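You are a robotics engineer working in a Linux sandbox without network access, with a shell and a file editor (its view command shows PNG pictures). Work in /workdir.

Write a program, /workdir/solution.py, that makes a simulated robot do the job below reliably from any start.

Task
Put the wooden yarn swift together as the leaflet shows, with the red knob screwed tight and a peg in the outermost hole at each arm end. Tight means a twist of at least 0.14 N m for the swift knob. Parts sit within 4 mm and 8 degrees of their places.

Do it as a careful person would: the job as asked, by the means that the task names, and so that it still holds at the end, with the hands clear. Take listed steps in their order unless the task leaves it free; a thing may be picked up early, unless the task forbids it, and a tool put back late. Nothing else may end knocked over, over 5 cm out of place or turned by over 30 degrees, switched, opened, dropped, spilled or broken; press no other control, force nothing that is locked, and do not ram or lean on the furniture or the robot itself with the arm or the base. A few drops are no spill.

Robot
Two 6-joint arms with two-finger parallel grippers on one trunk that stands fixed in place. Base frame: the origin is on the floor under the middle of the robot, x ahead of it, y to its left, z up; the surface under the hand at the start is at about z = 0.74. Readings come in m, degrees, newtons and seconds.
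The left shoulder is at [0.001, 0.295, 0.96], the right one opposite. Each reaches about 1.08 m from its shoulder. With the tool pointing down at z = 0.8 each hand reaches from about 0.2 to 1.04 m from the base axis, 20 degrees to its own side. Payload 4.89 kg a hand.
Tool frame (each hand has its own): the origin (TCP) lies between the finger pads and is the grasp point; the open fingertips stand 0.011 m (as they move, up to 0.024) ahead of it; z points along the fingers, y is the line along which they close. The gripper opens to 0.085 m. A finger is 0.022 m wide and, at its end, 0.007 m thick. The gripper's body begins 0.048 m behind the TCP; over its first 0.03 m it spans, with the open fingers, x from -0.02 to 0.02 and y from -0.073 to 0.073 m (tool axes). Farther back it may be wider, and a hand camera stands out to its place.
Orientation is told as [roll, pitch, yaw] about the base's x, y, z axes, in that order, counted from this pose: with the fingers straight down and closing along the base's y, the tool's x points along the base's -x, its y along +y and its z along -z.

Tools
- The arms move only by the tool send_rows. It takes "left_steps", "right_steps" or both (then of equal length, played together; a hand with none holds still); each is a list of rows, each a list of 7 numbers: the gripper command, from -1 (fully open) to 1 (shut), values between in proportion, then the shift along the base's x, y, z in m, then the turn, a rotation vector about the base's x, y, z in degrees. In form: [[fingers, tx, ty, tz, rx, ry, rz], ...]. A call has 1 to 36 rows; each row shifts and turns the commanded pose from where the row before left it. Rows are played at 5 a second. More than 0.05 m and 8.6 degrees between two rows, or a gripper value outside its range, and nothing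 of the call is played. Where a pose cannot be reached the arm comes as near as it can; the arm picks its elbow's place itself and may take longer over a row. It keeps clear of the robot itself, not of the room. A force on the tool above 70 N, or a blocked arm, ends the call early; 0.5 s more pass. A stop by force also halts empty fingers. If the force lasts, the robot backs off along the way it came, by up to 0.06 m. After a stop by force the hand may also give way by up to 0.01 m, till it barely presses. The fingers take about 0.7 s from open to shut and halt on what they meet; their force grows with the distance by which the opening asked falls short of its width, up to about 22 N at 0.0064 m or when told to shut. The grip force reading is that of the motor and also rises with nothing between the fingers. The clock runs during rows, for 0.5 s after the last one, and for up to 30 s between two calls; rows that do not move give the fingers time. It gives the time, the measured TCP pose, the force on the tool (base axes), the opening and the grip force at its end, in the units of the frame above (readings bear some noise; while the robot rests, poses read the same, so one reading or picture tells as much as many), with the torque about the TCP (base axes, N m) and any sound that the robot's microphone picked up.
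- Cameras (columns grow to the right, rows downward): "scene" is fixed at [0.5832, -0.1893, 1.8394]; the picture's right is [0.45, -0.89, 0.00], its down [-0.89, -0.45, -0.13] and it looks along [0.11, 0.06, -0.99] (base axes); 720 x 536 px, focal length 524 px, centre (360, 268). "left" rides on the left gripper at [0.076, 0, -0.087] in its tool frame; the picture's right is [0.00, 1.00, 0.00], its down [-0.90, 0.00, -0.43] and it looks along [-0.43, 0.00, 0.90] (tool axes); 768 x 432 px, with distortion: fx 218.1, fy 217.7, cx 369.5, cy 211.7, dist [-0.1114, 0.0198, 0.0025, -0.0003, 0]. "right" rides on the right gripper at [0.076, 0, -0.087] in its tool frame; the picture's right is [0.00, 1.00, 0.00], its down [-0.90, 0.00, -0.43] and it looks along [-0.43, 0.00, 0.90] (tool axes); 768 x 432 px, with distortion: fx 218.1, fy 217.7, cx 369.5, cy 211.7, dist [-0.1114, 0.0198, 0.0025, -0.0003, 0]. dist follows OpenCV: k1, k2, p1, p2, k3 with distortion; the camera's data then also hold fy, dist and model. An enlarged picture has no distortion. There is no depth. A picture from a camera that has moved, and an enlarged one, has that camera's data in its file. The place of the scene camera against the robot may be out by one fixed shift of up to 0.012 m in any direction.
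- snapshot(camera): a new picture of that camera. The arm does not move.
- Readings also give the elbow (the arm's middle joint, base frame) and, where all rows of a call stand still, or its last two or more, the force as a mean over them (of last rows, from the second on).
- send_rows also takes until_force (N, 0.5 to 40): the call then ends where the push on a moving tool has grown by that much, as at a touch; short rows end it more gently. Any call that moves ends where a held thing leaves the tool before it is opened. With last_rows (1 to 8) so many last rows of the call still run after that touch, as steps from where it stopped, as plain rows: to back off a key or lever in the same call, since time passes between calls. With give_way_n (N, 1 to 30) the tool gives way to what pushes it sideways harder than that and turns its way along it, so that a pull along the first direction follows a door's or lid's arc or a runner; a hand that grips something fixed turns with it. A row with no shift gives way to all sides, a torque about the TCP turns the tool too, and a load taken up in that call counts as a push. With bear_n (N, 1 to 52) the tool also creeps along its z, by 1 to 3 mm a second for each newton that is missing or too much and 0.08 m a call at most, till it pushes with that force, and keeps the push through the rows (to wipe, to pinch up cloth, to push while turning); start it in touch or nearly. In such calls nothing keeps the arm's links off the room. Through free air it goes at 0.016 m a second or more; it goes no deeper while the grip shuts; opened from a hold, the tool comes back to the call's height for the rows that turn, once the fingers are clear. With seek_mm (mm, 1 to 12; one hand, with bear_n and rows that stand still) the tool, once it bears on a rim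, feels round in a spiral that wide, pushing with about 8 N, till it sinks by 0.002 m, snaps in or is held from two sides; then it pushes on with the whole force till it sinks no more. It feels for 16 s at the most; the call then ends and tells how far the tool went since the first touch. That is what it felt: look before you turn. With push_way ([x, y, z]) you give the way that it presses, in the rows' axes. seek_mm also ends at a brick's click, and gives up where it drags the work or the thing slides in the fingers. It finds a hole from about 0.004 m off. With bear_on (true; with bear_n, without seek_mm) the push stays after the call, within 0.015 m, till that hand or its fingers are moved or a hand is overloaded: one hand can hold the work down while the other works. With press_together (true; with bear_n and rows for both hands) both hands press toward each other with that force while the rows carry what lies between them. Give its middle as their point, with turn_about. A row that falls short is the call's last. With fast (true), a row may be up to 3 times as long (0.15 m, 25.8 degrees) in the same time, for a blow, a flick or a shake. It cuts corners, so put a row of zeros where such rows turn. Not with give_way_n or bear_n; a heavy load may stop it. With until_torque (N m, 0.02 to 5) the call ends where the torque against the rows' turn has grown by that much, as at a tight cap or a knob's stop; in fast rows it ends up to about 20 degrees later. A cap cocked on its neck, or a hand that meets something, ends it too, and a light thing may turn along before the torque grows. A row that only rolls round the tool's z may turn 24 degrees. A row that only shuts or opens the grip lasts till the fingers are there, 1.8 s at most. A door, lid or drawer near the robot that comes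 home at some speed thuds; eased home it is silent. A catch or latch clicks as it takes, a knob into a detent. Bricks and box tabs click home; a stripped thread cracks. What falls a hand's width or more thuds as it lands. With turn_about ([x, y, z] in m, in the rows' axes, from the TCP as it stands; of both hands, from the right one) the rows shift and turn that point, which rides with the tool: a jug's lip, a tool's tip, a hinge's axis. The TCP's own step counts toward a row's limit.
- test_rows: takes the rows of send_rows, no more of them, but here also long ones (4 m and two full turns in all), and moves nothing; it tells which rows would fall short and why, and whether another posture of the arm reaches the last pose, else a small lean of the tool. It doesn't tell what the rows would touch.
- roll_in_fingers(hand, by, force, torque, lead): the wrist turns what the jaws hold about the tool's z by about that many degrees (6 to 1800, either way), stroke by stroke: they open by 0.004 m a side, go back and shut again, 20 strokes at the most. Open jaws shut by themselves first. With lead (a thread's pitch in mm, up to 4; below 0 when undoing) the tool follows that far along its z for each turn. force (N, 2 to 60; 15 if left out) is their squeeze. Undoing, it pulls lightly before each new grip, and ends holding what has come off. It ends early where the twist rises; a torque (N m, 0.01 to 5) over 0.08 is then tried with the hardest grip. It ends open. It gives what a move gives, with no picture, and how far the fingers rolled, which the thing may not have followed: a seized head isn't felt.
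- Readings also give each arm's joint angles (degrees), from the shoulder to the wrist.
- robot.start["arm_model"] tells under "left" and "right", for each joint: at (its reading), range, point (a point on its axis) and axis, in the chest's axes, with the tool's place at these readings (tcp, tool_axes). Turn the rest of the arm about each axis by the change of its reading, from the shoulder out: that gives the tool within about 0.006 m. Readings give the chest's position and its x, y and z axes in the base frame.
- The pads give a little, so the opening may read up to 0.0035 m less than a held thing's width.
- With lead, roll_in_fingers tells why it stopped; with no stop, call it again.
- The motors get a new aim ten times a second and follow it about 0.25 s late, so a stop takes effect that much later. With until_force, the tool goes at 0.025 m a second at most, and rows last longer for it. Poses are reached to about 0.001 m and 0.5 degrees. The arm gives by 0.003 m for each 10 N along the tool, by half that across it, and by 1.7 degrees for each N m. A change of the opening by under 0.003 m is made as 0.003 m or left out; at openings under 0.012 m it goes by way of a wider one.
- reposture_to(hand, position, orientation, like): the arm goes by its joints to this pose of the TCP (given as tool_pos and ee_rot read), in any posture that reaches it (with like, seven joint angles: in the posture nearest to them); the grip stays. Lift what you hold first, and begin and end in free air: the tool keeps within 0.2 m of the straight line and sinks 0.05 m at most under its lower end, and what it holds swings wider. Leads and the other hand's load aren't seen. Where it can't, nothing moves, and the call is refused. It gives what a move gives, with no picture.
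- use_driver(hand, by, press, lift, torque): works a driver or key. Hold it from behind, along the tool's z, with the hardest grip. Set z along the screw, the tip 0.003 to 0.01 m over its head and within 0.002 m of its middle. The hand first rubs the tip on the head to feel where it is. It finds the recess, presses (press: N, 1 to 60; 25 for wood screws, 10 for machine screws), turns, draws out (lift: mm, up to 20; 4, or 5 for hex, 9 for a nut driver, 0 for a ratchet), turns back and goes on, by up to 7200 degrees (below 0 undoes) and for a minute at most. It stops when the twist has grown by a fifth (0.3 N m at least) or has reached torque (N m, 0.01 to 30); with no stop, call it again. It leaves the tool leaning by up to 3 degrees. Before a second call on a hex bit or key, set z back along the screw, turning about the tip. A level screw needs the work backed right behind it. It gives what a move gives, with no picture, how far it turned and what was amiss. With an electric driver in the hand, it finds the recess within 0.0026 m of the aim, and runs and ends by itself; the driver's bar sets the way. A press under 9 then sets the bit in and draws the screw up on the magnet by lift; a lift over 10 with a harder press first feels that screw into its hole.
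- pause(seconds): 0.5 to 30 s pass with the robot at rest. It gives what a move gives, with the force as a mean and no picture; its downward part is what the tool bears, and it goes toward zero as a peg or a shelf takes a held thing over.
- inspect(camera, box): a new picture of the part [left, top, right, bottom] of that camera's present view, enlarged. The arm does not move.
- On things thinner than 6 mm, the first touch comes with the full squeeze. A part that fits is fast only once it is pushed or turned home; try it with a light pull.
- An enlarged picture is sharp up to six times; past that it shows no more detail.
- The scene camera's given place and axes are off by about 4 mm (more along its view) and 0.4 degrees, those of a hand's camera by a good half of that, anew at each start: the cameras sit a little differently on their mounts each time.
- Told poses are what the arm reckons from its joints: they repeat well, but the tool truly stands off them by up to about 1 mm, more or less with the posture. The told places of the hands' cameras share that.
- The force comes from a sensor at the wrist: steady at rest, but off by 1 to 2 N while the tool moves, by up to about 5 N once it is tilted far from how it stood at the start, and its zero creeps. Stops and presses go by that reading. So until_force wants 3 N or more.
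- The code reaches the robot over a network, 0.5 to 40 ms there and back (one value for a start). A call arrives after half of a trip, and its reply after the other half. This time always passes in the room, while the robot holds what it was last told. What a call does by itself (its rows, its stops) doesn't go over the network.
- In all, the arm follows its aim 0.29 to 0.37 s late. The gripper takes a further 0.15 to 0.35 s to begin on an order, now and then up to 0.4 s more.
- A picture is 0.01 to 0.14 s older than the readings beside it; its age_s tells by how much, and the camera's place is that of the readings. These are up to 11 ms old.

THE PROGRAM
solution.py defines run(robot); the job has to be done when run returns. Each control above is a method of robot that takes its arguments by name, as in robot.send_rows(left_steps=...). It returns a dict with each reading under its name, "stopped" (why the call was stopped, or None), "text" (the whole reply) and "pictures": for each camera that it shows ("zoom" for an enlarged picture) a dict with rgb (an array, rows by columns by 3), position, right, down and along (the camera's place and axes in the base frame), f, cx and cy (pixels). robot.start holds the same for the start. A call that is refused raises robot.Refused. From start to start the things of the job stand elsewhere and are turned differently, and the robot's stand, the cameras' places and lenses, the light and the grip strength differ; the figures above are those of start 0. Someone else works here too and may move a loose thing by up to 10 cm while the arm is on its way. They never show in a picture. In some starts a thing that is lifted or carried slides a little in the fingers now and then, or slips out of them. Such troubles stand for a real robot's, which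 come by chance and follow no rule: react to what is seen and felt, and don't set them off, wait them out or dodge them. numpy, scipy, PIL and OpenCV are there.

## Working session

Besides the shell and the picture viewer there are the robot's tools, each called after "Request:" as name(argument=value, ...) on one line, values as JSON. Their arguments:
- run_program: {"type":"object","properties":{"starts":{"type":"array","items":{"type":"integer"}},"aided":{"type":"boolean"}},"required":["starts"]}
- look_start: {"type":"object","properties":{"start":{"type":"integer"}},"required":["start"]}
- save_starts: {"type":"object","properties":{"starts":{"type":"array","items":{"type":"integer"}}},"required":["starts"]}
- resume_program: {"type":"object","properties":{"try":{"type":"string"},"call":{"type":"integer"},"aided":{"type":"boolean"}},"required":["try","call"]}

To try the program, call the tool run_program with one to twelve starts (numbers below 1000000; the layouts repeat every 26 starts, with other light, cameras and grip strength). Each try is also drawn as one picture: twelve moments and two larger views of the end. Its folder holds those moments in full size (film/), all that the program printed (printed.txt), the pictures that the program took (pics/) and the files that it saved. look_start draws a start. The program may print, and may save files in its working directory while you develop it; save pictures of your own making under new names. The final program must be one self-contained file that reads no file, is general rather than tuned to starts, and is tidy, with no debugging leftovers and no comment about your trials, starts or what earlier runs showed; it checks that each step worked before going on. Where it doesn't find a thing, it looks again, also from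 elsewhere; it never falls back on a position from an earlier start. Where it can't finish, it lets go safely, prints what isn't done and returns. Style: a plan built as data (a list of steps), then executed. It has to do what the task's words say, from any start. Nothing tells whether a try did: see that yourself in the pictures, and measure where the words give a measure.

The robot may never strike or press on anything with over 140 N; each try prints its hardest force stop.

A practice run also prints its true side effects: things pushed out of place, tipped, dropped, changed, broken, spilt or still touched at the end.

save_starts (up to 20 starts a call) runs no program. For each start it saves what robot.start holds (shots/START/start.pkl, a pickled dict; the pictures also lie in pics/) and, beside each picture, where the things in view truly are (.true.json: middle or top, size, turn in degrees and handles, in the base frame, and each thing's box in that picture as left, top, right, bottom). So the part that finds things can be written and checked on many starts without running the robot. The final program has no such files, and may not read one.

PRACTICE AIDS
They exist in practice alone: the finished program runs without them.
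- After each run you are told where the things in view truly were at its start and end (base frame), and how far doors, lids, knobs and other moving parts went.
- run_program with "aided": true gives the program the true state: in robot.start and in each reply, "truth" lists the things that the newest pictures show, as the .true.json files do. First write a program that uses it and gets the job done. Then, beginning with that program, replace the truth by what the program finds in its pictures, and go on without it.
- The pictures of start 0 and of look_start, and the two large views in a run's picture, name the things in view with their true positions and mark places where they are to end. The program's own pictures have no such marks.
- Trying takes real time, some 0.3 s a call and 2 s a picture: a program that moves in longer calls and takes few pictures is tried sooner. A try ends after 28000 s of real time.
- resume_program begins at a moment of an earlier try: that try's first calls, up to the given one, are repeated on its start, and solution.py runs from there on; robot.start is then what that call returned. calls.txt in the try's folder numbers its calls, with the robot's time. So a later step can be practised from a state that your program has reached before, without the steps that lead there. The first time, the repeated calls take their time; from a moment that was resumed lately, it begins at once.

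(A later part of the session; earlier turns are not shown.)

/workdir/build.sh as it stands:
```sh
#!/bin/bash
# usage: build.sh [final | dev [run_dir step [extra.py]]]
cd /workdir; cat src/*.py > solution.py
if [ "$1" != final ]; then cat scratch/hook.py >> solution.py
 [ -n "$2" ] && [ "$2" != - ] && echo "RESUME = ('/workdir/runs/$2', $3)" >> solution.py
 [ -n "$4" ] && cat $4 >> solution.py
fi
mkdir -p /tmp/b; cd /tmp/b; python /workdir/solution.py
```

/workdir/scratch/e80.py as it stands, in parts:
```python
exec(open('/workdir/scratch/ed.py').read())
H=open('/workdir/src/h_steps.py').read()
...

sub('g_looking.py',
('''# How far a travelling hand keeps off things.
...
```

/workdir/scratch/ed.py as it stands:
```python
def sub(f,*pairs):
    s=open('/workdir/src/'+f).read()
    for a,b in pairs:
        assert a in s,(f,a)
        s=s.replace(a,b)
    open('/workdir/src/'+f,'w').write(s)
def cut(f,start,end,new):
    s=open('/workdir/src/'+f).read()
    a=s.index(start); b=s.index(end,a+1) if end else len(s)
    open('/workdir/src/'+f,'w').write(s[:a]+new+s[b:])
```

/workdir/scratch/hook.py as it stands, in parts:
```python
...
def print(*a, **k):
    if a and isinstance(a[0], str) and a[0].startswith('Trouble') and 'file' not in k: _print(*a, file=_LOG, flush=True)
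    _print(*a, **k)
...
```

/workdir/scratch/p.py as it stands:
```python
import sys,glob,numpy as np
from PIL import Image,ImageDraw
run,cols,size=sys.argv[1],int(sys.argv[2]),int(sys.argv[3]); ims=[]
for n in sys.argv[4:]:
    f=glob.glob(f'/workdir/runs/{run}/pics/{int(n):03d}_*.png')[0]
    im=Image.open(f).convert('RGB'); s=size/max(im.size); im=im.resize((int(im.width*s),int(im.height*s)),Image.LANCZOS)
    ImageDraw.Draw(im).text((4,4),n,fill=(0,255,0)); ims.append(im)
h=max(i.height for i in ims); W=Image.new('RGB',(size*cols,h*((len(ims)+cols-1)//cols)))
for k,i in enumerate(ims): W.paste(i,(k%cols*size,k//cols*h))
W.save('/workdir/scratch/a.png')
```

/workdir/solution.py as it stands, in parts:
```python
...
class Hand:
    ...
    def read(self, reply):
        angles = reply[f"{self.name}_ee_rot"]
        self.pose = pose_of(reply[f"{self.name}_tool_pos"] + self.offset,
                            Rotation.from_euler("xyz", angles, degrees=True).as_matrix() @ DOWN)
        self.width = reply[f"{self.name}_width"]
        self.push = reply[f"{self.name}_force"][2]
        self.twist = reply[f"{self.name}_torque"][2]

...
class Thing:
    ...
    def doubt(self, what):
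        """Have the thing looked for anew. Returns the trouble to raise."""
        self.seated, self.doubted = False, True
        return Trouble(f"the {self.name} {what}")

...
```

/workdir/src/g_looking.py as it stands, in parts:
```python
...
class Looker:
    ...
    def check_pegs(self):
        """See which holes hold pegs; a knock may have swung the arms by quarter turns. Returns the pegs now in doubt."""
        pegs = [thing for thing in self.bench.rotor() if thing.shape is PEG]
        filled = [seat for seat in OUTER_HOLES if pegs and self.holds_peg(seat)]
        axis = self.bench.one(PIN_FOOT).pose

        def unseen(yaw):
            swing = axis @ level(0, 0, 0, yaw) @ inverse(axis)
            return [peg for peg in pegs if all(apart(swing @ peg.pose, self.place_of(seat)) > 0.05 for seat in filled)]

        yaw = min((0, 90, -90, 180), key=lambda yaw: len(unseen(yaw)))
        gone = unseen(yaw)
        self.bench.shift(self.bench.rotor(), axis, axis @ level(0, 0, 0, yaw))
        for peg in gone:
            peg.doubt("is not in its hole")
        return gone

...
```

```bash
cd /workdir; python - <<'E'
exec(open('/workdir/scratch/ed.py').read())
sub('g_looking.py',('See which holes hold pegs; a knock may have swung the arms by quarter turns. Returns the pegs now in doubt.','See which holes hold pegs; a knock may have swung the arms by quarter turns. Returns those not seen.'))
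E
./build.sh final; awk 'length>120' solution.py; python - <<'E'
import ast,re,collections
s=open('/workdir/solution.py').read(); t=ast.parse(s)
used=collections.Counter([n.id for n in ast.walk(t) if isinstance(n,ast.Name) and isinstance(n.ctx,ast.Load)]+[n.attr for n in ast.walk(t) if isinstance(n,ast.Attribute)])
for n in ast.walk(t):
    if isinstance(n,(ast.FunctionDef,ast.ClassDef)) and not used[n.name] and not n.name.startswith('__'): print('unused def',n.name)
    if isinstance(n,ast.FunctionDef):
        st={m.id for m in ast.walk(n) if isinstance(m,ast.Name) and isinstance(m.ctx,ast.Store)}|{a.arg for a in n.args.args}
        ld={m.id for m in ast.walk(n) if isinstance(m,ast.Name) and isinstance(m.ctx,ast.Load)}
        for v in st-ld-{'_','self'}: print('unused local',n.name,v)
for n in t.body:
    if isinstance(n,ast.Assign):
        for m in ast.walk(n.targets[0]):
            if isinstance(m,ast.Name) and not used[m.id]: print('unused global',m.id)
print(re.findall(r'open\(|pickle|truth|start \d+',s))
E
cp solution.py backups/final_076.py; rm -rf backups/src_076; cp -r src backups/src_076; head -30 solution.py
```

```text
unused local outline eye
unused local hides eye
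unused local outline eye
[]
"""Put the wooden yarn swift together as its leaflet shows.

The hand cameras find every part by fitting its outline to the picture. A plan (a list of
steps) then builds the swift on a spot that both arms reach. Each step looks, grips, measures
how the part sits in the fingers, feels it into its seat and checks the result.

Lengths are in metres and angles in degrees. A pose is a 4 x 4 matrix in the base frame.
"""
import copy
import itertools
from collections import namedtuple

import cv2
import numpy as np
from scipy.spatial.transform import Rotation

MM = 0.001
UP = np.array([0.0, 0.0, 1.0])
TABLE = 0.74


class Trouble(Exception):
    """A step went wrong in a way that another try may mend."""


class Stuck(Exception):
    """The job cannot be carried further."""


# ---------------------------------------------------------------- poses
```

Request:
run_program(starts=[99,100,101,102,103,104,105,106,107,108,109,110])

```text
start 99: the program ran to its end; ended at 938 s after 343 calls; force stops 0; side effects: none; picture: runs/076_start99/film.png
truly, at the start (base frame, m): 
truly, at the end (base frame, m): swift foot with axle middle [0.778, -0.033, 0.781], turned 128.0 degrees; swift cross foot middle [0.778, -0.033, 0.752], turned -141.0 degrees; swift hub middle [0.778, -0.033, 0.775], turned -128.0 degrees; swift arm middle [0.777, -0.034, 0.798], turned 175.0 degrees; swift arm middle [0.777, -0.034, 0.798], turned 85.0 degrees; yarn peg middle [0.967, -0.051, 0.843], turned -5.0 degrees; yarn peg middle [0.588, -0.016, 0.842], turned -5.0 degrees; yarn peg middle [0.795, 0.155, 0.843], turned -15.0 degrees; yarn peg middle [0.76, -0.224, 0.842], turned -66.0 degrees; brass washer middle [0.778, -0.033, 0.787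], turned -81.0 degrees; brass washer middle [0.778, -0.034, 0.808], turned -80.0 degrees; swift knob middle [0.778, -0.033, 0.824], turned 63.0 degrees
The swift is together.

start 100: the program ran to its end; ended at 1059 s after 389 calls; force stops 0; side effects: none; picture: runs/076_start100/film.png
truly, at the start (base frame, m): 
truly, at the end (base frame, m): swift foot with axle middle [0.746, -0.098, 0.781], turned -85.0 degrees; swift cross foot middle [0.746, -0.098, 0.752], turned -174.0 degrees; swift hub middle [0.746, -0.098, 0.775], turned 124.0 degrees; swift arm middle [0.746, -0.099, 0.798], turned -38.0 degrees; swift arm middle [0.745, -0.099, 0.798], turned 52.0 degrees; yarn peg middle [0.895, -0.217, 0.842], turned -27.0 degrees; yarn peg middle [0.597, 0.019, 0.842], turned 2.0 degrees; yarn peg middle [0.863, 0.05, 0.843], turned -19.0 degrees; yarn peg middle [0.627, -0.248, 0.842], turned -69.0 degrees; brass washer middle [0.745, -0.099, 0.808], turned -74.0 degrees; swift knob middle [0.746, -0.098, 0.824], turned 50.0 degrees
Trouble: the peg is not in its place
The swift is together.

start 101: the program ran to its end; ended at 1012 s after 373 calls; force stops 0; side effects: none; picture: runs/076_start101/film.png
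truly, at the start (base frame, m): 
truly, at the end (base frame, m): swift foot with axle middle [0.785, -0.068, 0.781], turned 102.0 degrees; swift cross foot middle [0.785, -0.068, 0.752], turned 11.0 degrees; swift hub middle [0.785, -0.068, 0.775], turned 51.0 degrees; swift arm middle [0.785, -0.067, 0.798], turned 147.0 degrees; swift arm middle [0.785, -0.067, 0.798], turned 57.0 degrees; yarn peg middle [0.945, -0.17, 0.842], turned -24.0 degrees; yarn peg middle [0.625, 0.035, 0.842], turned -122.0 degrees; yarn peg middle [0.888, 0.093, 0.842], turned -2.0 degrees; yarn peg middle [0.682, -0.228, 0.842], turned -85.0 degrees; brass washer middle [0.785, -0.067, 0.787], turned -77.0 degrees; brass washer middle [0.785, -0.067, 0.808], turned -78.0 degrees; swift knob middle [0.785, -0.068, 0.824], turned -9.0 degrees; peg block middle [0.754, -0.483, 0.751], turned -110.0 degrees
Trouble: the cross foot is not where it was
The swift is together.

start 102: the program ran to its end; ended at 956 s after 350 calls; force stops 0; side effects: none; picture: runs/076_start102/film.png
truly, at the start (base frame, m): 
truly, at the end (base frame, m): swift foot with axle middle [0.732, 0.121, 0.781], turned 133.0 degrees; swift cross foot middle [0.732, 0.121, 0.752], turned -136.0 degrees; swift hub middle [0.733, 0.121, 0.775], turned -95.0 degrees; swift arm middle [0.732, 0.121, 0.798], turned 0.0 degrees; swift arm middle [0.732, 0.121, 0.798], turned -90.0 degrees; yarn peg middle [0.922, 0.121, 0.843], turned -29.0 degrees; yarn peg middle [0.542, 0.121, 0.842], turned 10.0 degrees; yarn peg middle [0.732, 0.311, 0.843], turned -21.0 degrees; yarn peg middle [0.732, -0.07, 0.843], turned -51.0 degrees; brass washer middle [0.733, 0.122, 0.787],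 turned -67.0 degrees; brass washer middle [0.732, 0.121, 0.808], turned -73.0 degrees; swift knob middle [0.732, 0.121, 0.824], turned 6.0 degrees
The swift is together.

start 103: the program ran to its end; ended at 1213 s after 464 calls; force stops 0; side effects: none; picture: runs/076_start103/film.png
truly, at the start (base frame, m): 
truly, at the end (base frame, m): swift foot with axle middle [0.852, 0.102, 0.781], turned 140.0 degrees; swift cross foot middle [0.852, 0.102, 0.752], turned -130.0 degrees; swift hub middle [0.852, 0.103, 0.775], turned -161.0 degrees; swift arm middle [0.852, 0.102, 0.798], turned 5.0 degrees; swift arm middle [0.852, 0.102, 0.798], turned 95.0 degrees; yarn peg middle [1.041, 0.119, 0.842], turned 2.0 degrees; yarn peg middle [0.662, 0.085, 0.842], turned -97.0 degrees; yarn peg middle [0.833, 0.291, 0.842], turned -14.0 degrees; yarn peg middle [0.756, -0.605, 0.797], turned -113.0 degrees; brass washer middle [0.852, 0.102, 0.808], turned -38.0 degrees; swift knob middle [0.852, 0.102, 0.824], turned 57.0 degrees; peg block middle [0.756, -0.524, 0.751], turned -113.0 degrees
Trouble: the peg slipped out of the fingers
Trouble: row 9 steps farther than a row can; nothing moved
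Trouble: the peg slipped out of the fingers
Trouble: the arm does not bear the peg
Trouble: the peg does not lie as it should
Trouble: the end of the arm is not where it was
Trouble: the end of the arm is not where it was
Giving up: one step kept going wrong. Not done: put in the third peg; put in the fourth peg; square the arms and check the pegs

start 104: the program ran to its end; ended at 977 s after 350 calls; force stops 0; side effects: none; picture: runs/076_start104/film.png
truly, at the start (base frame, m): 
truly, at the end (base frame, m): swift foot with axle middle [0.765, -0.032, 0.781], turned -77.0 degrees; swift cross foot middle [0.765, -0.032, 0.752], turned -166.0 degrees; swift hub middle [0.765, -0.033, 0.775], turned -103.0 degrees; swift arm middle [0.764, -0.033, 0.798], turned -31.0 degrees; swift arm middle [0.764, -0.033, 0.798], turned -121.0 degrees; yarn peg middle [0.928, -0.13, 0.842], turned -22.0 degrees; yarn peg middle [0.601, 0.065, 0.842], turned -1.0 degrees; yarn peg middle [0.862, 0.13, 0.843], turned -1.0 degrees; yarn peg middle [0.667, -0.196, 0.843], turned -51.0 degrees; brass washer middle [0.765, -0.033, 0.787], turned -76.0 degrees; brass washer middle [0.764, -0.033, 0.808], turned -76.0 degrees; swift knob middle [0.765, -0.032, 0.824], turned 57.0 degrees
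The swift is together.

start 105: the program ran to its end; ended at 1099 s after 410 calls; force stops 0; side effects: none; picture: runs/076_start105/film.png
truly, at the start (base frame, m): 
truly, at the end (base frame, m): swift foot with axle middle [0.717, -0.142, 0.781], turned 114.0 degrees; swift cross foot middle [0.717, -0.142, 0.752], turned -155.0 degrees; swift hub middle [0.717, -0.142, 0.775], turned 3.0 degrees; swift arm middle [0.717, -0.142, 0.798], turned 159.0 degrees; swift arm middle [0.717, -0.142, 0.798], turned 69.0 degrees; yarn peg middle [0.894, -0.21, 0.842], turned -30.0 degrees; yarn peg middle [0.539, -0.073, 0.842], turned -11.0 degrees; yarn peg middle [0.785, 0.035, 0.843], turned -12.0 degrees; yarn peg middle [0.648, -0.319, 0.843], turned -83.0 degrees; brass washer middle [0.717, -0.142, 0.808], turned -96.0 degrees; swift knob middle [0.717, -0.142, 0.824], turned -130.0 degrees
Trouble: the knob is not in its place
Trouble: the swift is not where it was
The swift is together.

start 106: the program ran to its end; ended at 990 s after 351 calls; force stops 0; side effects: none; picture: runs/076_start106/film.png
truly, at the start (base frame, m): 
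truly, at the end (base frame, m): swift foot with axle middle [0.719, -0.115, 0.781], turned 134.0 degrees; swift cross foot middle [0.719, -0.115, 0.752], turned 44.0 degrees; swift hub middle [0.719, -0.116, 0.775], turned 2.0 degrees; swift arm middle [0.719, -0.116, 0.798], turned -1.0 degrees; swift arm middle [0.719, -0.116, 0.798], turned 89.0 degrees; yarn peg middle [0.909, -0.119, 0.842], turned -36.0 degrees; yarn peg middle [0.528, -0.113, 0.842], turned -26.0 degrees; yarn peg middle [0.722, 0.075, 0.842], turned -1.0 degrees; yarn peg middle [0.716, -0.306, 0.842], turned -76.0 degrees; brass washer middle [0.719, -0.115, 0.787], turned -76.0 degrees; brass washer middle [0.719, -0.116, 0.808], turned -76.0 degrees; swift knob middle [0.719, -0.115, 0.824], turned 158.0 degrees
The swift is together.

start 107: the program ran to its end; ended at 1571 s after 577 calls; force stops 0; side effects: none; picture: runs/076_start107/film.png
truly, at the start (base frame, m): 
truly, at the end (base frame, m): swift foot with axle middle [0.75, -0.133, 0.781], turned -45.0 degrees; swift cross foot middle [0.75, -0.133, 0.752], turned 46.0 degrees; swift hub middle [0.749, -0.133, 0.775], turned -171.0 degrees; swift arm middle [0.75, -0.134, 0.798], turned 155.0 degrees; swift arm middle [0.75, -0.134, 0.798], turned 65.0 degrees; yarn peg middle [0.922, -0.215, 0.842], turned -58.0 degrees; yarn peg middle [0.578, -0.053, 0.843], turned -37.0 degrees; yarn peg middle [0.819, -0.254, 0.748], turned -131.0 degrees; yarn peg middle [0.834, -0.582, 0.797], turned -80.0 degrees; brass washer middle [0.75, -0.134, 0.808], turned -99.0 degrees; swift knob middle [0.75, -0.133, 0.824], turned 3.0 degrees
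Trouble: the upper arm slipped out of the fingers
Trouble: the peg slipped out of the fingers
Trouble: there is no way to move the peg
Trouble: there is no way to move the peg
Trouble: there is no way to move the peg
Trouble: there is no way to move the peg
Trouble: there is no way to move the peg
Trouble: there is no way to move the peg
Giving up: one step kept going wrong. Not done: put in the third peg; put in the fourth peg; square the arms and check the pegs

start 108: the program ran to its end; ended at 1227 s after 437 calls; force stops 0; side effects: none; picture: runs/076_start108/film.png
truly, at the start (base frame, m): 
truly, at the end (base frame, m): swift foot with axle middle [0.773, -0.084, 0.781], turned 127.0 degrees; swift cross foot middle [0.773, -0.084, 0.752], turned -142.0 degrees; swift hub middle [0.773, -0.084, 0.775], turned -129.0 degrees; swift arm middle [0.773, -0.084, 0.798], turned -8.0 degrees; swift arm middle [0.773, -0.084, 0.798], turned 82.0 degrees; yarn peg middle [0.962, -0.11, 0.842], turned -19.0 degrees; yarn peg middle [0.586, -0.058, 0.843], turned -7.0 degrees; yarn peg middle [0.799, 0.104, 0.843], turned -18.0 degrees; yarn peg middle [0.748, -0.272, 0.842], turned -77.0 degrees; brass washer middle [0.773, -0.084, 0.808], turned -73.0 degrees; swift knob middle [0.773, -0.084, 0.824], turned 82.0 degrees
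Trouble: the cross foot does not go into its place
Trouble: the upper arm slipped out of the fingers
The swift is together.

start 109: the program ran to its end; ended at 982 s after 353 calls; force stops 0; side effects: none; picture: runs/076_start109/film.png
truly, at the start (base frame, m): 
truly, at the end (base frame, m): swift foot with axle middle [0.736, -0.088, 0.781], turned -43.0 degrees; swift cross foot middle [0.736, -0.088, 0.752], turned 46.0 degrees; swift hub middle [0.736, -0.088, 0.775], turned 48.0 degrees; swift arm middle [0.736, -0.087, 0.798], turned -179.0 degrees; swift arm middle [0.736, -0.087, 0.798], turned 91.0 degrees; yarn peg middle [0.924, -0.083, 0.843], turned -32.0 degrees; yarn peg middle [0.545, -0.091, 0.842], turned -8.0 degrees; yarn peg middle [0.731, 0.103, 0.842], turned 1.0 degrees; yarn peg middle [0.74, -0.277, 0.842], turned -59.0 degrees; brass washer middle [0.736, -0.088, 0.787], turned -65.0 degrees; brass washer middle [0.736, -0.088, 0.808], turned -66.0 degrees; swift knob middle [0.736, -0.088, 0.824], turned -100.0 degrees
The swift is together.

start 110: the program ran to its end; ended at 1157 s after 432 calls; force stops 0; side effects: none; picture: runs/076_start110/film.png
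truly, at the start (base frame, m): 
truly, at the end (base frame, m): swift foot with axle middle [0.749, 0.012, 0.781], turned -90.0 degrees; swift cross foot middle [0.748, 0.012, 0.752], turned 180.0 degrees; swift hub middle [0.749, 0.012, 0.775], turned 117.0 degrees; swift arm middle [0.749, 0.012, 0.798], turned -46.0 degrees; swift arm middle [0.749, 0.012, 0.798], turned 44.0 degrees; yarn peg middle [0.881, -0.124, 0.843], turned -16.0 degrees; yarn peg middle [0.616, 0.147, 0.843], turned 5.0 degrees; yarn peg middle [0.884, 0.144, 0.843], turned -36.0 degrees; yarn peg middle [0.612, -0.122, 0.843], turned -56.0 degrees; brass washer middle [0.749, 0.012, 0.808], turned -71.0 degrees; swift knob middle [0.749, 0.012, 0.824], turned 119.0 degrees
Trouble: the peg is not in its place
The swift is together.
```

```bash
cd /workdir; for s in 103 107; do ls runs/076_start$s/pics | grep png | tail -75 | tr '\n' ' '; echo; done
```

```text
181_zoom.png 189_zoom.png 192_zoom.png 201_zoom.png 202_zoom.png 210_zoom.png 213_zoom.png 219_zoom.png 220_zoom.png 229_zoom.png 232_zoom.png 239_zoom.png 240_zoom.png 251_zoom.png 269_zoom.png 271_zoom.png 281_zoom.png 282_zoom.png 298_zoom.png 300_zoom.png 309_zoom.png 310_zoom.png 326_zoom.png 328_zoom.png 341_left.png 342_right.png 343_zoom.png 347_zoom.png 350_zoom.png 352_zoom.png 354_zoom.png 357_zoom.png 359_zoom.png 361_zoom.png 363_zoom.png 365_zoom.png 368_zoom.png 374_zoom.png 380_zoom.png 382_zoom.png 388_zoom.png 389_zoom.png 409_left.png 410_right.png 411_zoom.png 416_zoom.png 419_zoom.png 421_zoom.png 423_zoom.png 426_zoom.png 428_zoom.png 431_zoom.png 433_zoom.png 435_zoom.png 438_zoom.png 440_zoom.png 442_zoom.png 445_zoom.png 447_zoom.png 449_zoom.png 452_zoom.png 454_zoom.png 456_zoom.png 458_zoom.png 476_zoom.png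 480_zoom.png 486_zoom.png 493_left.png 494_right.png 495_zoom.png 498_zoom.png 506_left.png 507_right.png 508_zoom.png 512_zoom.png 
429_zoom.png 431_zoom.png 439_zoom.png 443_left.png 444_right.png 445_zoom.png 448_zoom.png 450_zoom.png 453_zoom.png 455_zoom.png 458_zoom.png 460_zoom.png 463_zoom.png 465_zoom.png 467_zoom.png 475_left.png 476_right.png 477_zoom.png 481_zoom.png 483_zoom.png 486_zoom.png 488_zoom.png 491_zoom.png 493_zoom.png 495_zoom.png 497_zoom.png 499_zoom.png 508_left.png 509_right.png 510_zoom.png 513_zoom.png 515_zoom.png 518_zoom.png 520_zoom.png 523_zoom.png 525_zoom.png 527_zoom.png 529_zoom.png 531_zoom.png 541_left.png 542_right.png 543_zoom.png 546_zoom.png 548_zoom.png 551_zoom.png 553_zoom.png 556_zoom.png 558_zoom.png 560_zoom.png 562_zoom.png 564_zoom.png 573_left.png 574_right.png 575_zoom.png 578_zoom.png 580_zoom.png 584_zoom.png 586_zoom.png 589_zoom.png 591_zoom.png 593_zoom.png 595_zoom.png 597_zoom.png 606_left.png 607_right.png 608_zoom.png 611_zoom.png 613_zoom.png 616_zoom.png 618_zoom.png 621_zoom.png 623_zoom.png 625_zoom.png 627_zoom.png 629_zoom.png 
```

View /workdir/runs/076_start103/film.png

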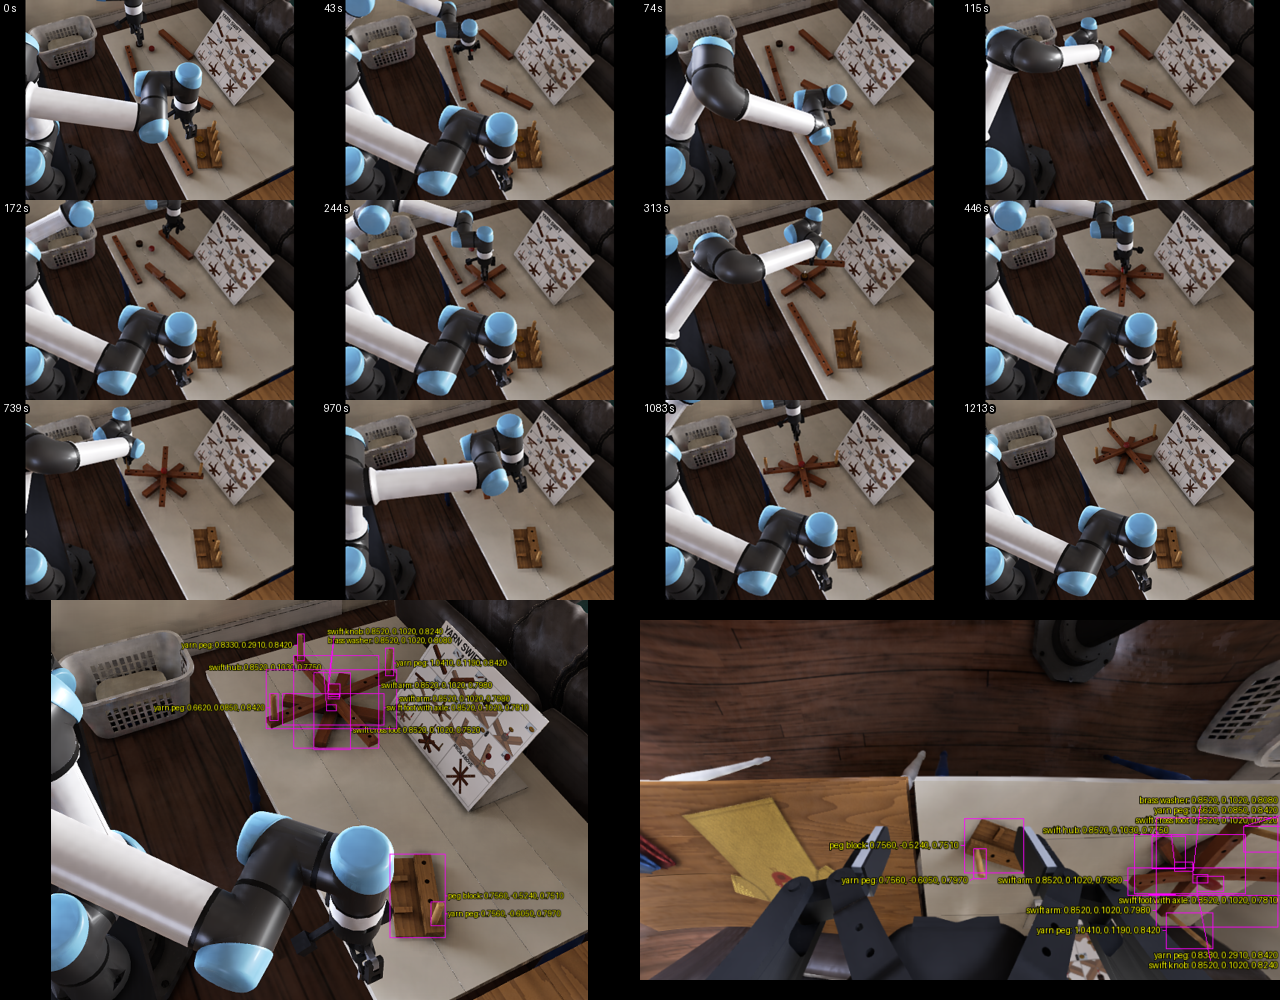

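View /workdir/runs/076_start107/film.png

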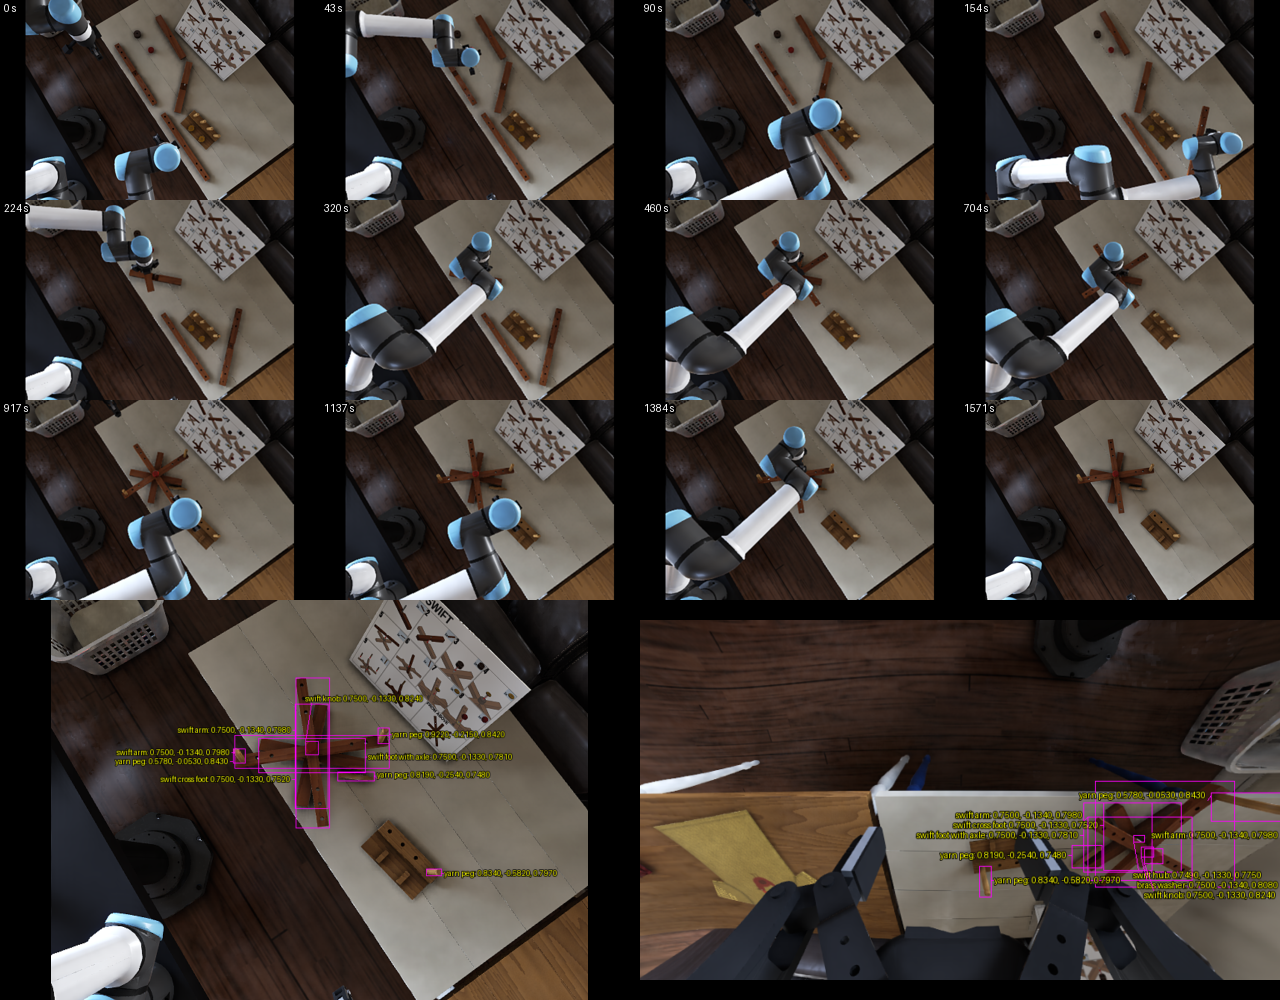

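```bash
cd /workdir; python scratch/p.py 076_start103 5 384 328 341 342 361 363 365 368 374 380 382 388 389 409 410 431 438 445 452 456 458 476 480 486 493 494 495 498 506 507 512; sed -n 296,470p runs/076_start103/calls.txt | awk '{printf "%s:%s:%s ", $1,$2,substr($4,1,4)}'
```

```text
296:816.8:snap 297:816.8:snap 298:819.5:insp 299:823.1:send 300:825.9:send 301:825.9:insp 302:830.4:send 303:834.7:send 304:834.7:insp 305:837.9:send 306:838.0:insp 307:841.0:send 308:841.1:insp 309:845.1:send 310:848.2:send 311:848.2:insp 312:851.5:send 313:851.5:insp 314:856.3:send 315:856.3:insp 316:858.8:send 317:858.8:insp 318:861.3:send 319:861.4:insp 320:871.6:send 321:871.6:insp 322:873.6:send 323:876.5:send 324:878.0:send 325:879.8:send 326:884.6:send 327:884.6:insp 328:886.0:send 329:888.7:send 330:891.5:send 331:892.8:send 332:894.9:send 333:894.9:insp 334:898.6:send 335:898.6:insp 336:900.7:send 337:903.5:send 338:905.0:send 339:906.9:send 340:914.7:send 341:914.7:insp 342:914.9:insp 343:916.3:send 344:918.2:send 345:922.2:send 346:924.9:send 347:932.8:send 348:933.8:send 349:935.1:send 350:938.1:send 351:939.4:send 352:945.4:send 353:946.3:send 354:947.6:send 355:948.8:send 356:950.1:send 357:955.7:send 358:959.2:send 359:963.1:send 360:963.1:snap 361:963.2:snap 362:966.2:insp 363:969.8:send 364:971.1:send 365:974.0:send 366:974.1:insp 367:978.7:send 368:983.1:send 369:983.1:insp 370:986.2:send 371:986.2:insp 372:990.0:send 373:990.0:insp 374:994.5:send 375:997.8:send 376:997.9:insp 377:1001.0:send 378:1001.0:insp 379:1006.5:send 380:1010.8:send 381:1010.9:insp 382:1013.2:send 383:1013.2:insp 384:1015.5:send 385:1015.5:insp 386:1023.0:send 387:1023.0:insp 388:1025.5:send 389:1025.6:insp 390:1028.1:send 391:1028.1:insp 392:1035.4:send 393:1038.1:send 394:1038.1:insp 395:1040.6:send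 396:1040.6:insp 397:1043.1:send 398:1043.1:insp 399:1050.7:send 400:1054.8:send 401:1054.8:insp 402:1057.3:send 403:1057.4:insp 404:1059.9:send 405:1059.9:insp 406:1066.5:send 407:1066.5:insp 408:1068.5:send 409:1071.3:send 410:1072.6:send 411:1074.7:send 412:1082.6:send 413:1090.5:send 414:1098.5:send 415:1106.4:send 416:1114.3:send 417:1122.3:send 418:1130.2:send 419:1138.1:send 420:1141.6:send 421:1142.9:send 422:1146.4:send 423:1146.4:insp 424:1148.0:send 425:1149.3:send 426:1151.0:send 427:1151.0:insp 428:1152.3:send 429:1153.6:send 430:1155.3:send 431:1157.4:send 432:1158.7:send 433:1158.7:insp 434:1160.0:send 435:1161.7:send 436:1162.5:send 437:1163.8:send 438:1167.1:send 439:1170.2:send 440:1170.2:snap 441:1170.2:snap 442:1172.5:insp 443:1176.1:send 444:1179.1:send 445:1179.1:insp 446:1180.6:send 447:1181.9:send 448:1182.8:send 449:1184.0:send 450:1188.4:send 451:1191.9:send 452:1195.0:send 453:1195.0:snap 454:1195.1:snap 455:1197.4:insp 456:1201.0:send 457:1204.0:send 458:1204.0:insp 459:1205.5:send 460:1206.8:send 461:1207.7:send 462:1209.0:send 463:1213.3:send 
```

View /workdir/scratch/a.png

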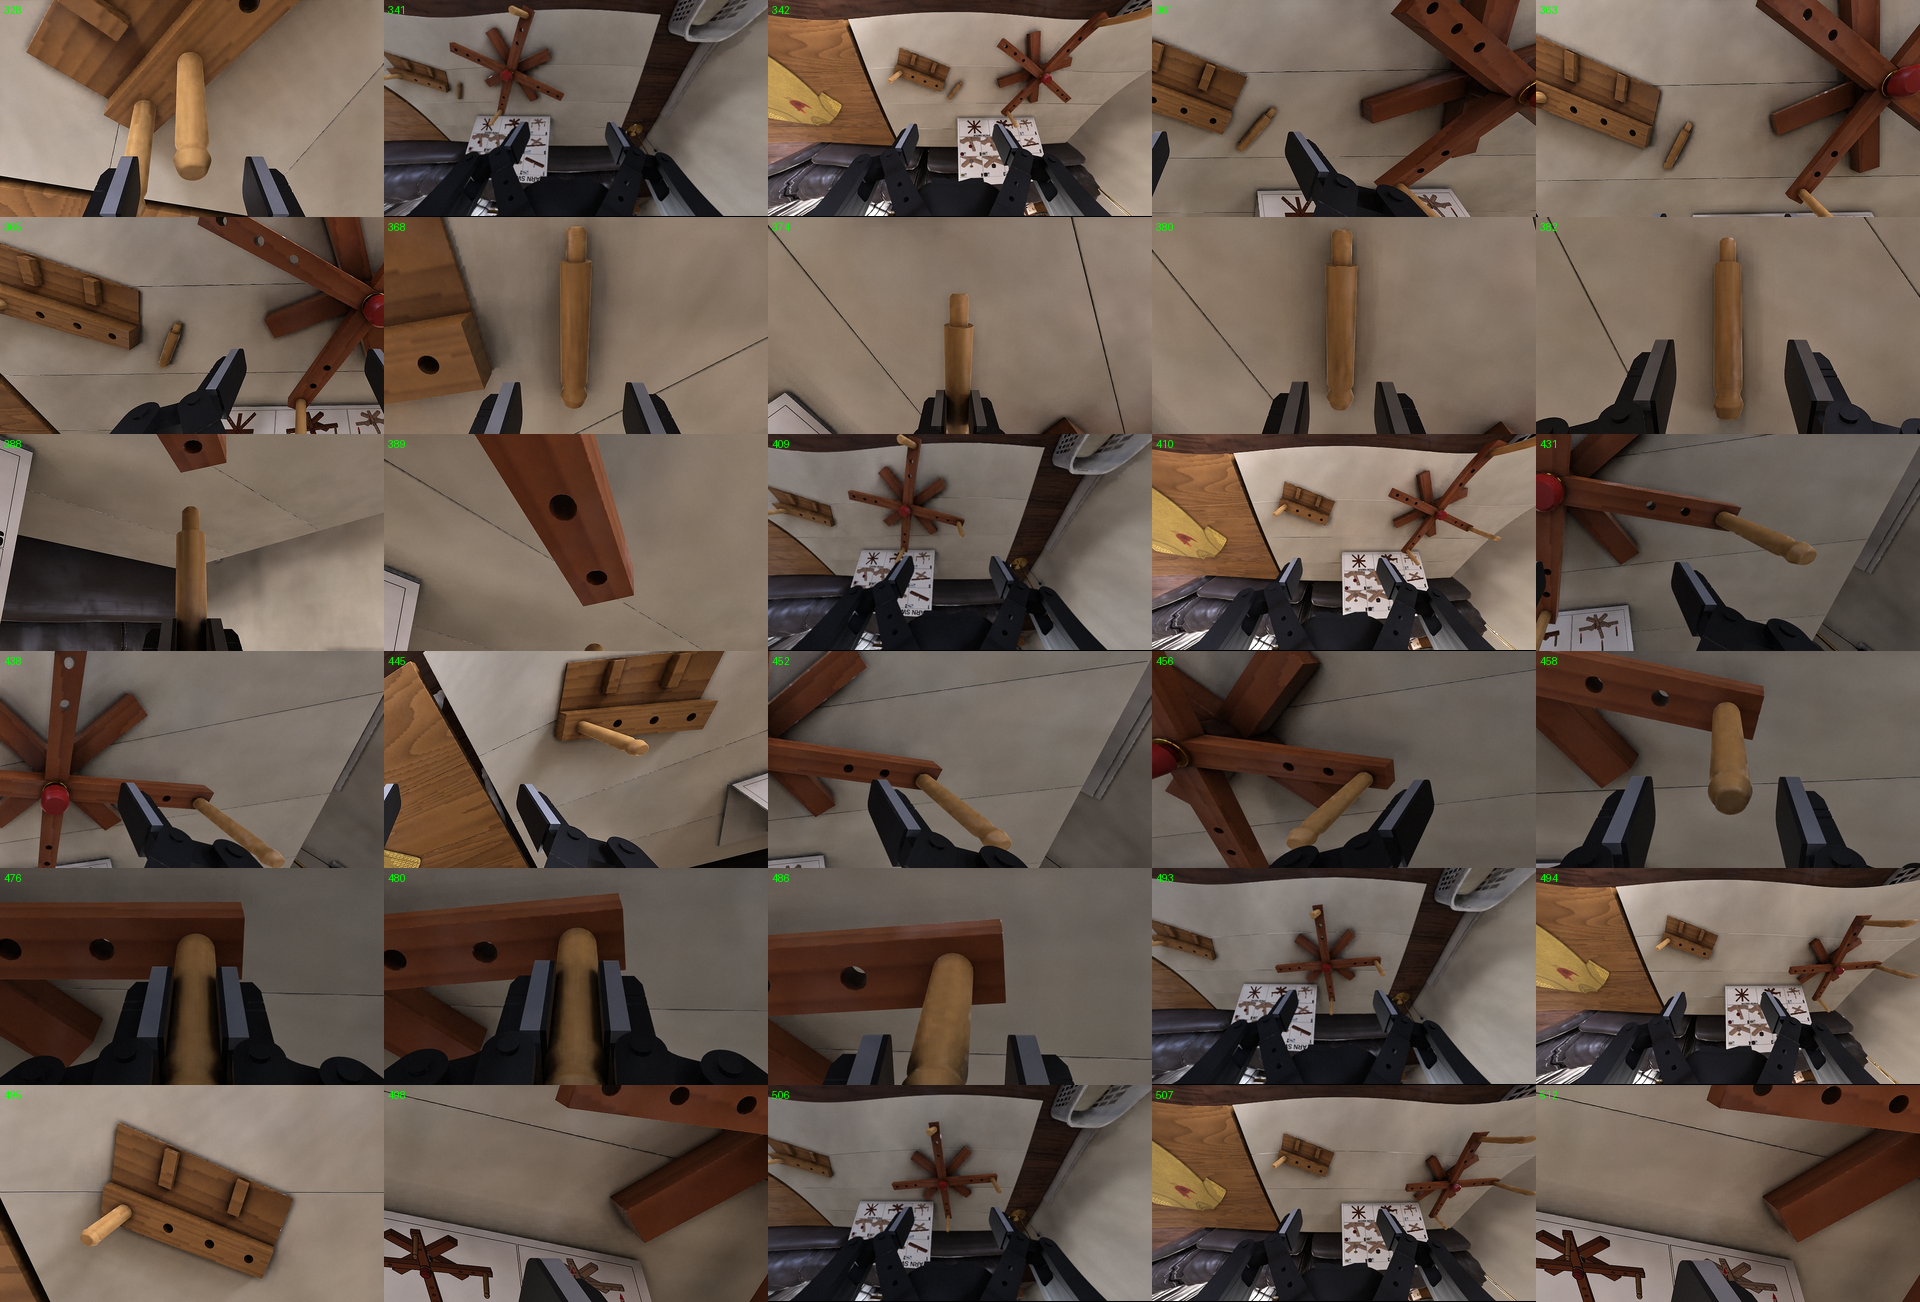

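```bash
cd /workdir; ls runs/076_start107/pics | grep png | tail -105 | head -32 | tr '\n' ' '; python scratch/p.py 076_start107 3 640 429 431 439 443 444 463 465 467 629
```

```text
324_zoom.png 326_zoom.png 332_zoom.png 333_zoom.png 346_zoom.png 349_zoom.png 356_zoom.png 357_zoom.png 371_zoom.png 373_zoom.png 387_left.png 388_right.png 389_zoom.png 392_zoom.png 394_zoom.png 397_zoom.png 399_zoom.png 402_zoom.png 404_zoom.png 406_zoom.png 408_zoom.png 410_zoom.png 413_zoom.png 415_zoom.png 417_zoom.png 419_zoom.png 421_zoom.png 423_zoom.png 425_zoom.png 427_zoom.png 429_zoom.png 431_zoom.png 
```

View /workdir/scratch/a.png

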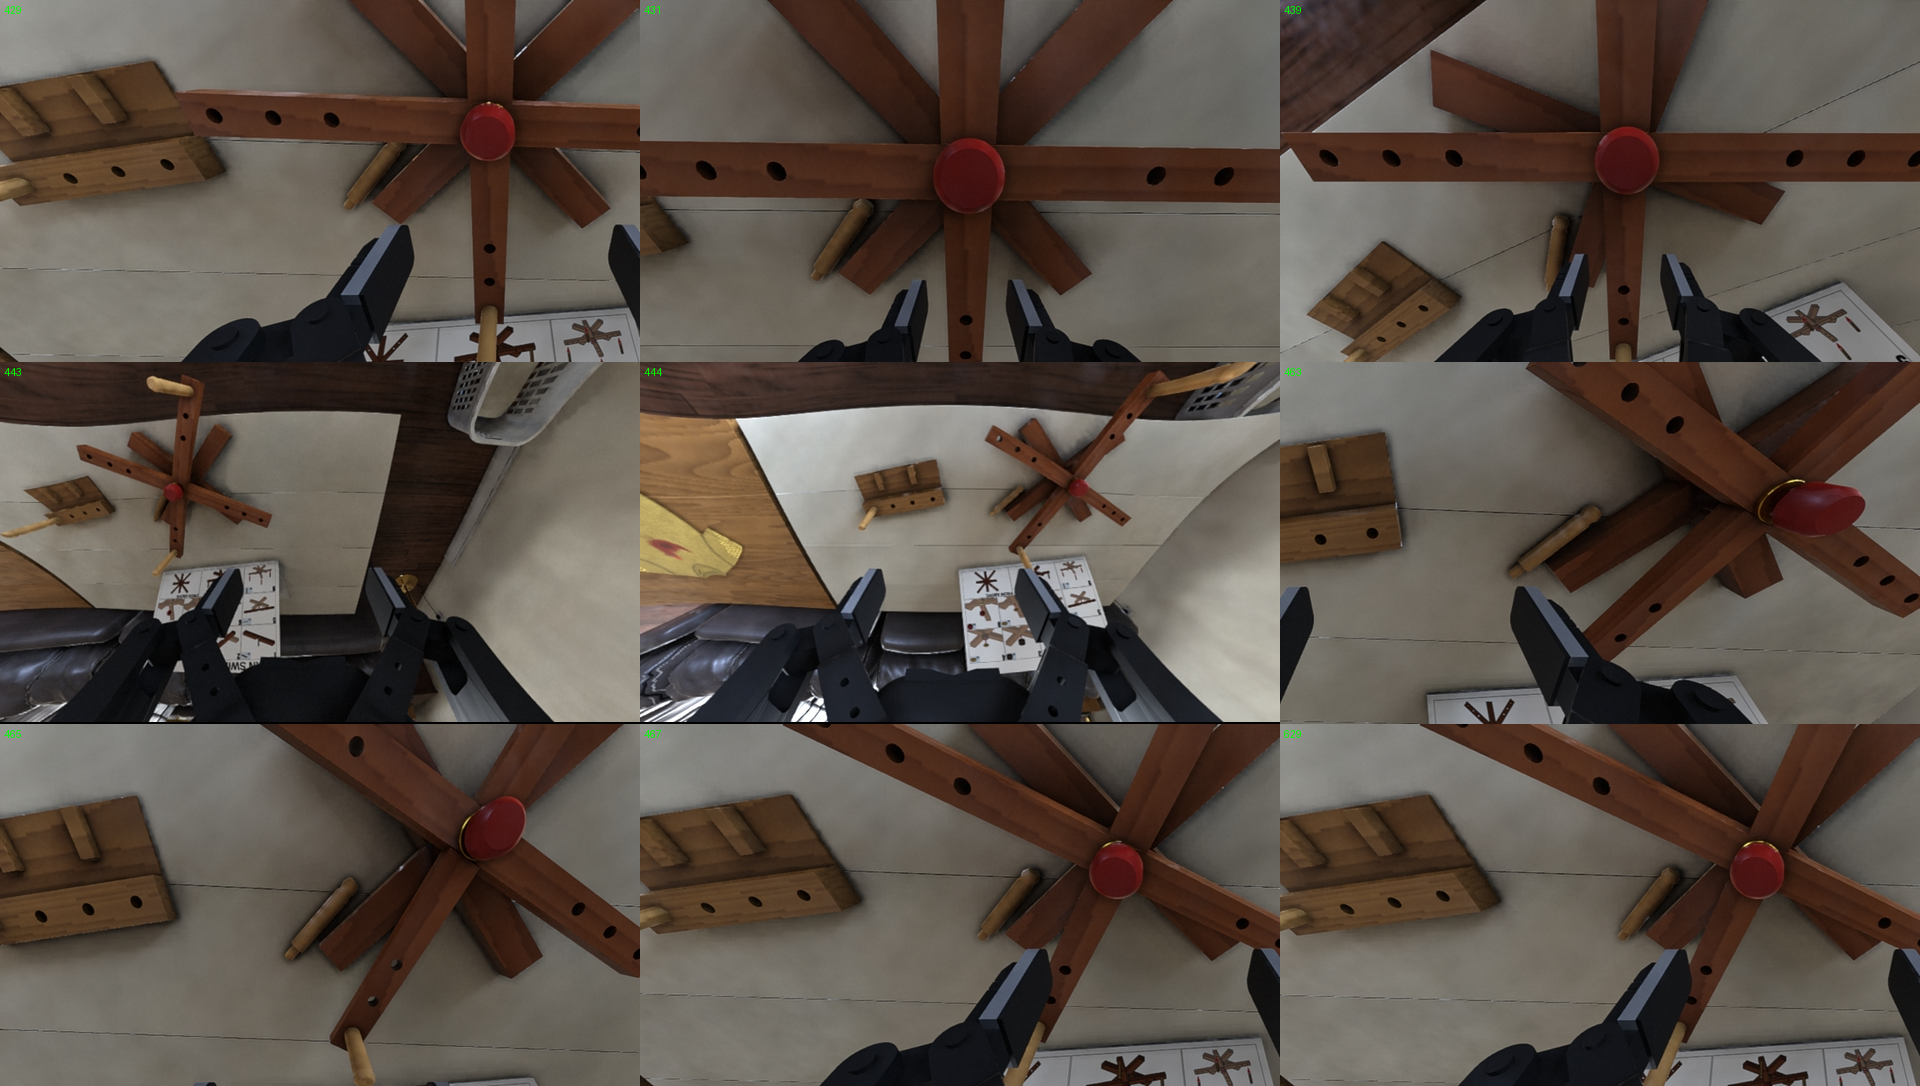

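```bash
cd /workdir; ./build.sh dev; tail -3 solution.py
```

```text
    except Exception:
        log(traceback.format_exc()); log(f'FAILED in step {k} call {robot.n}:', traceback.format_exc().strip().split('\n')[-1], out=True)
        w.stand_down()
```

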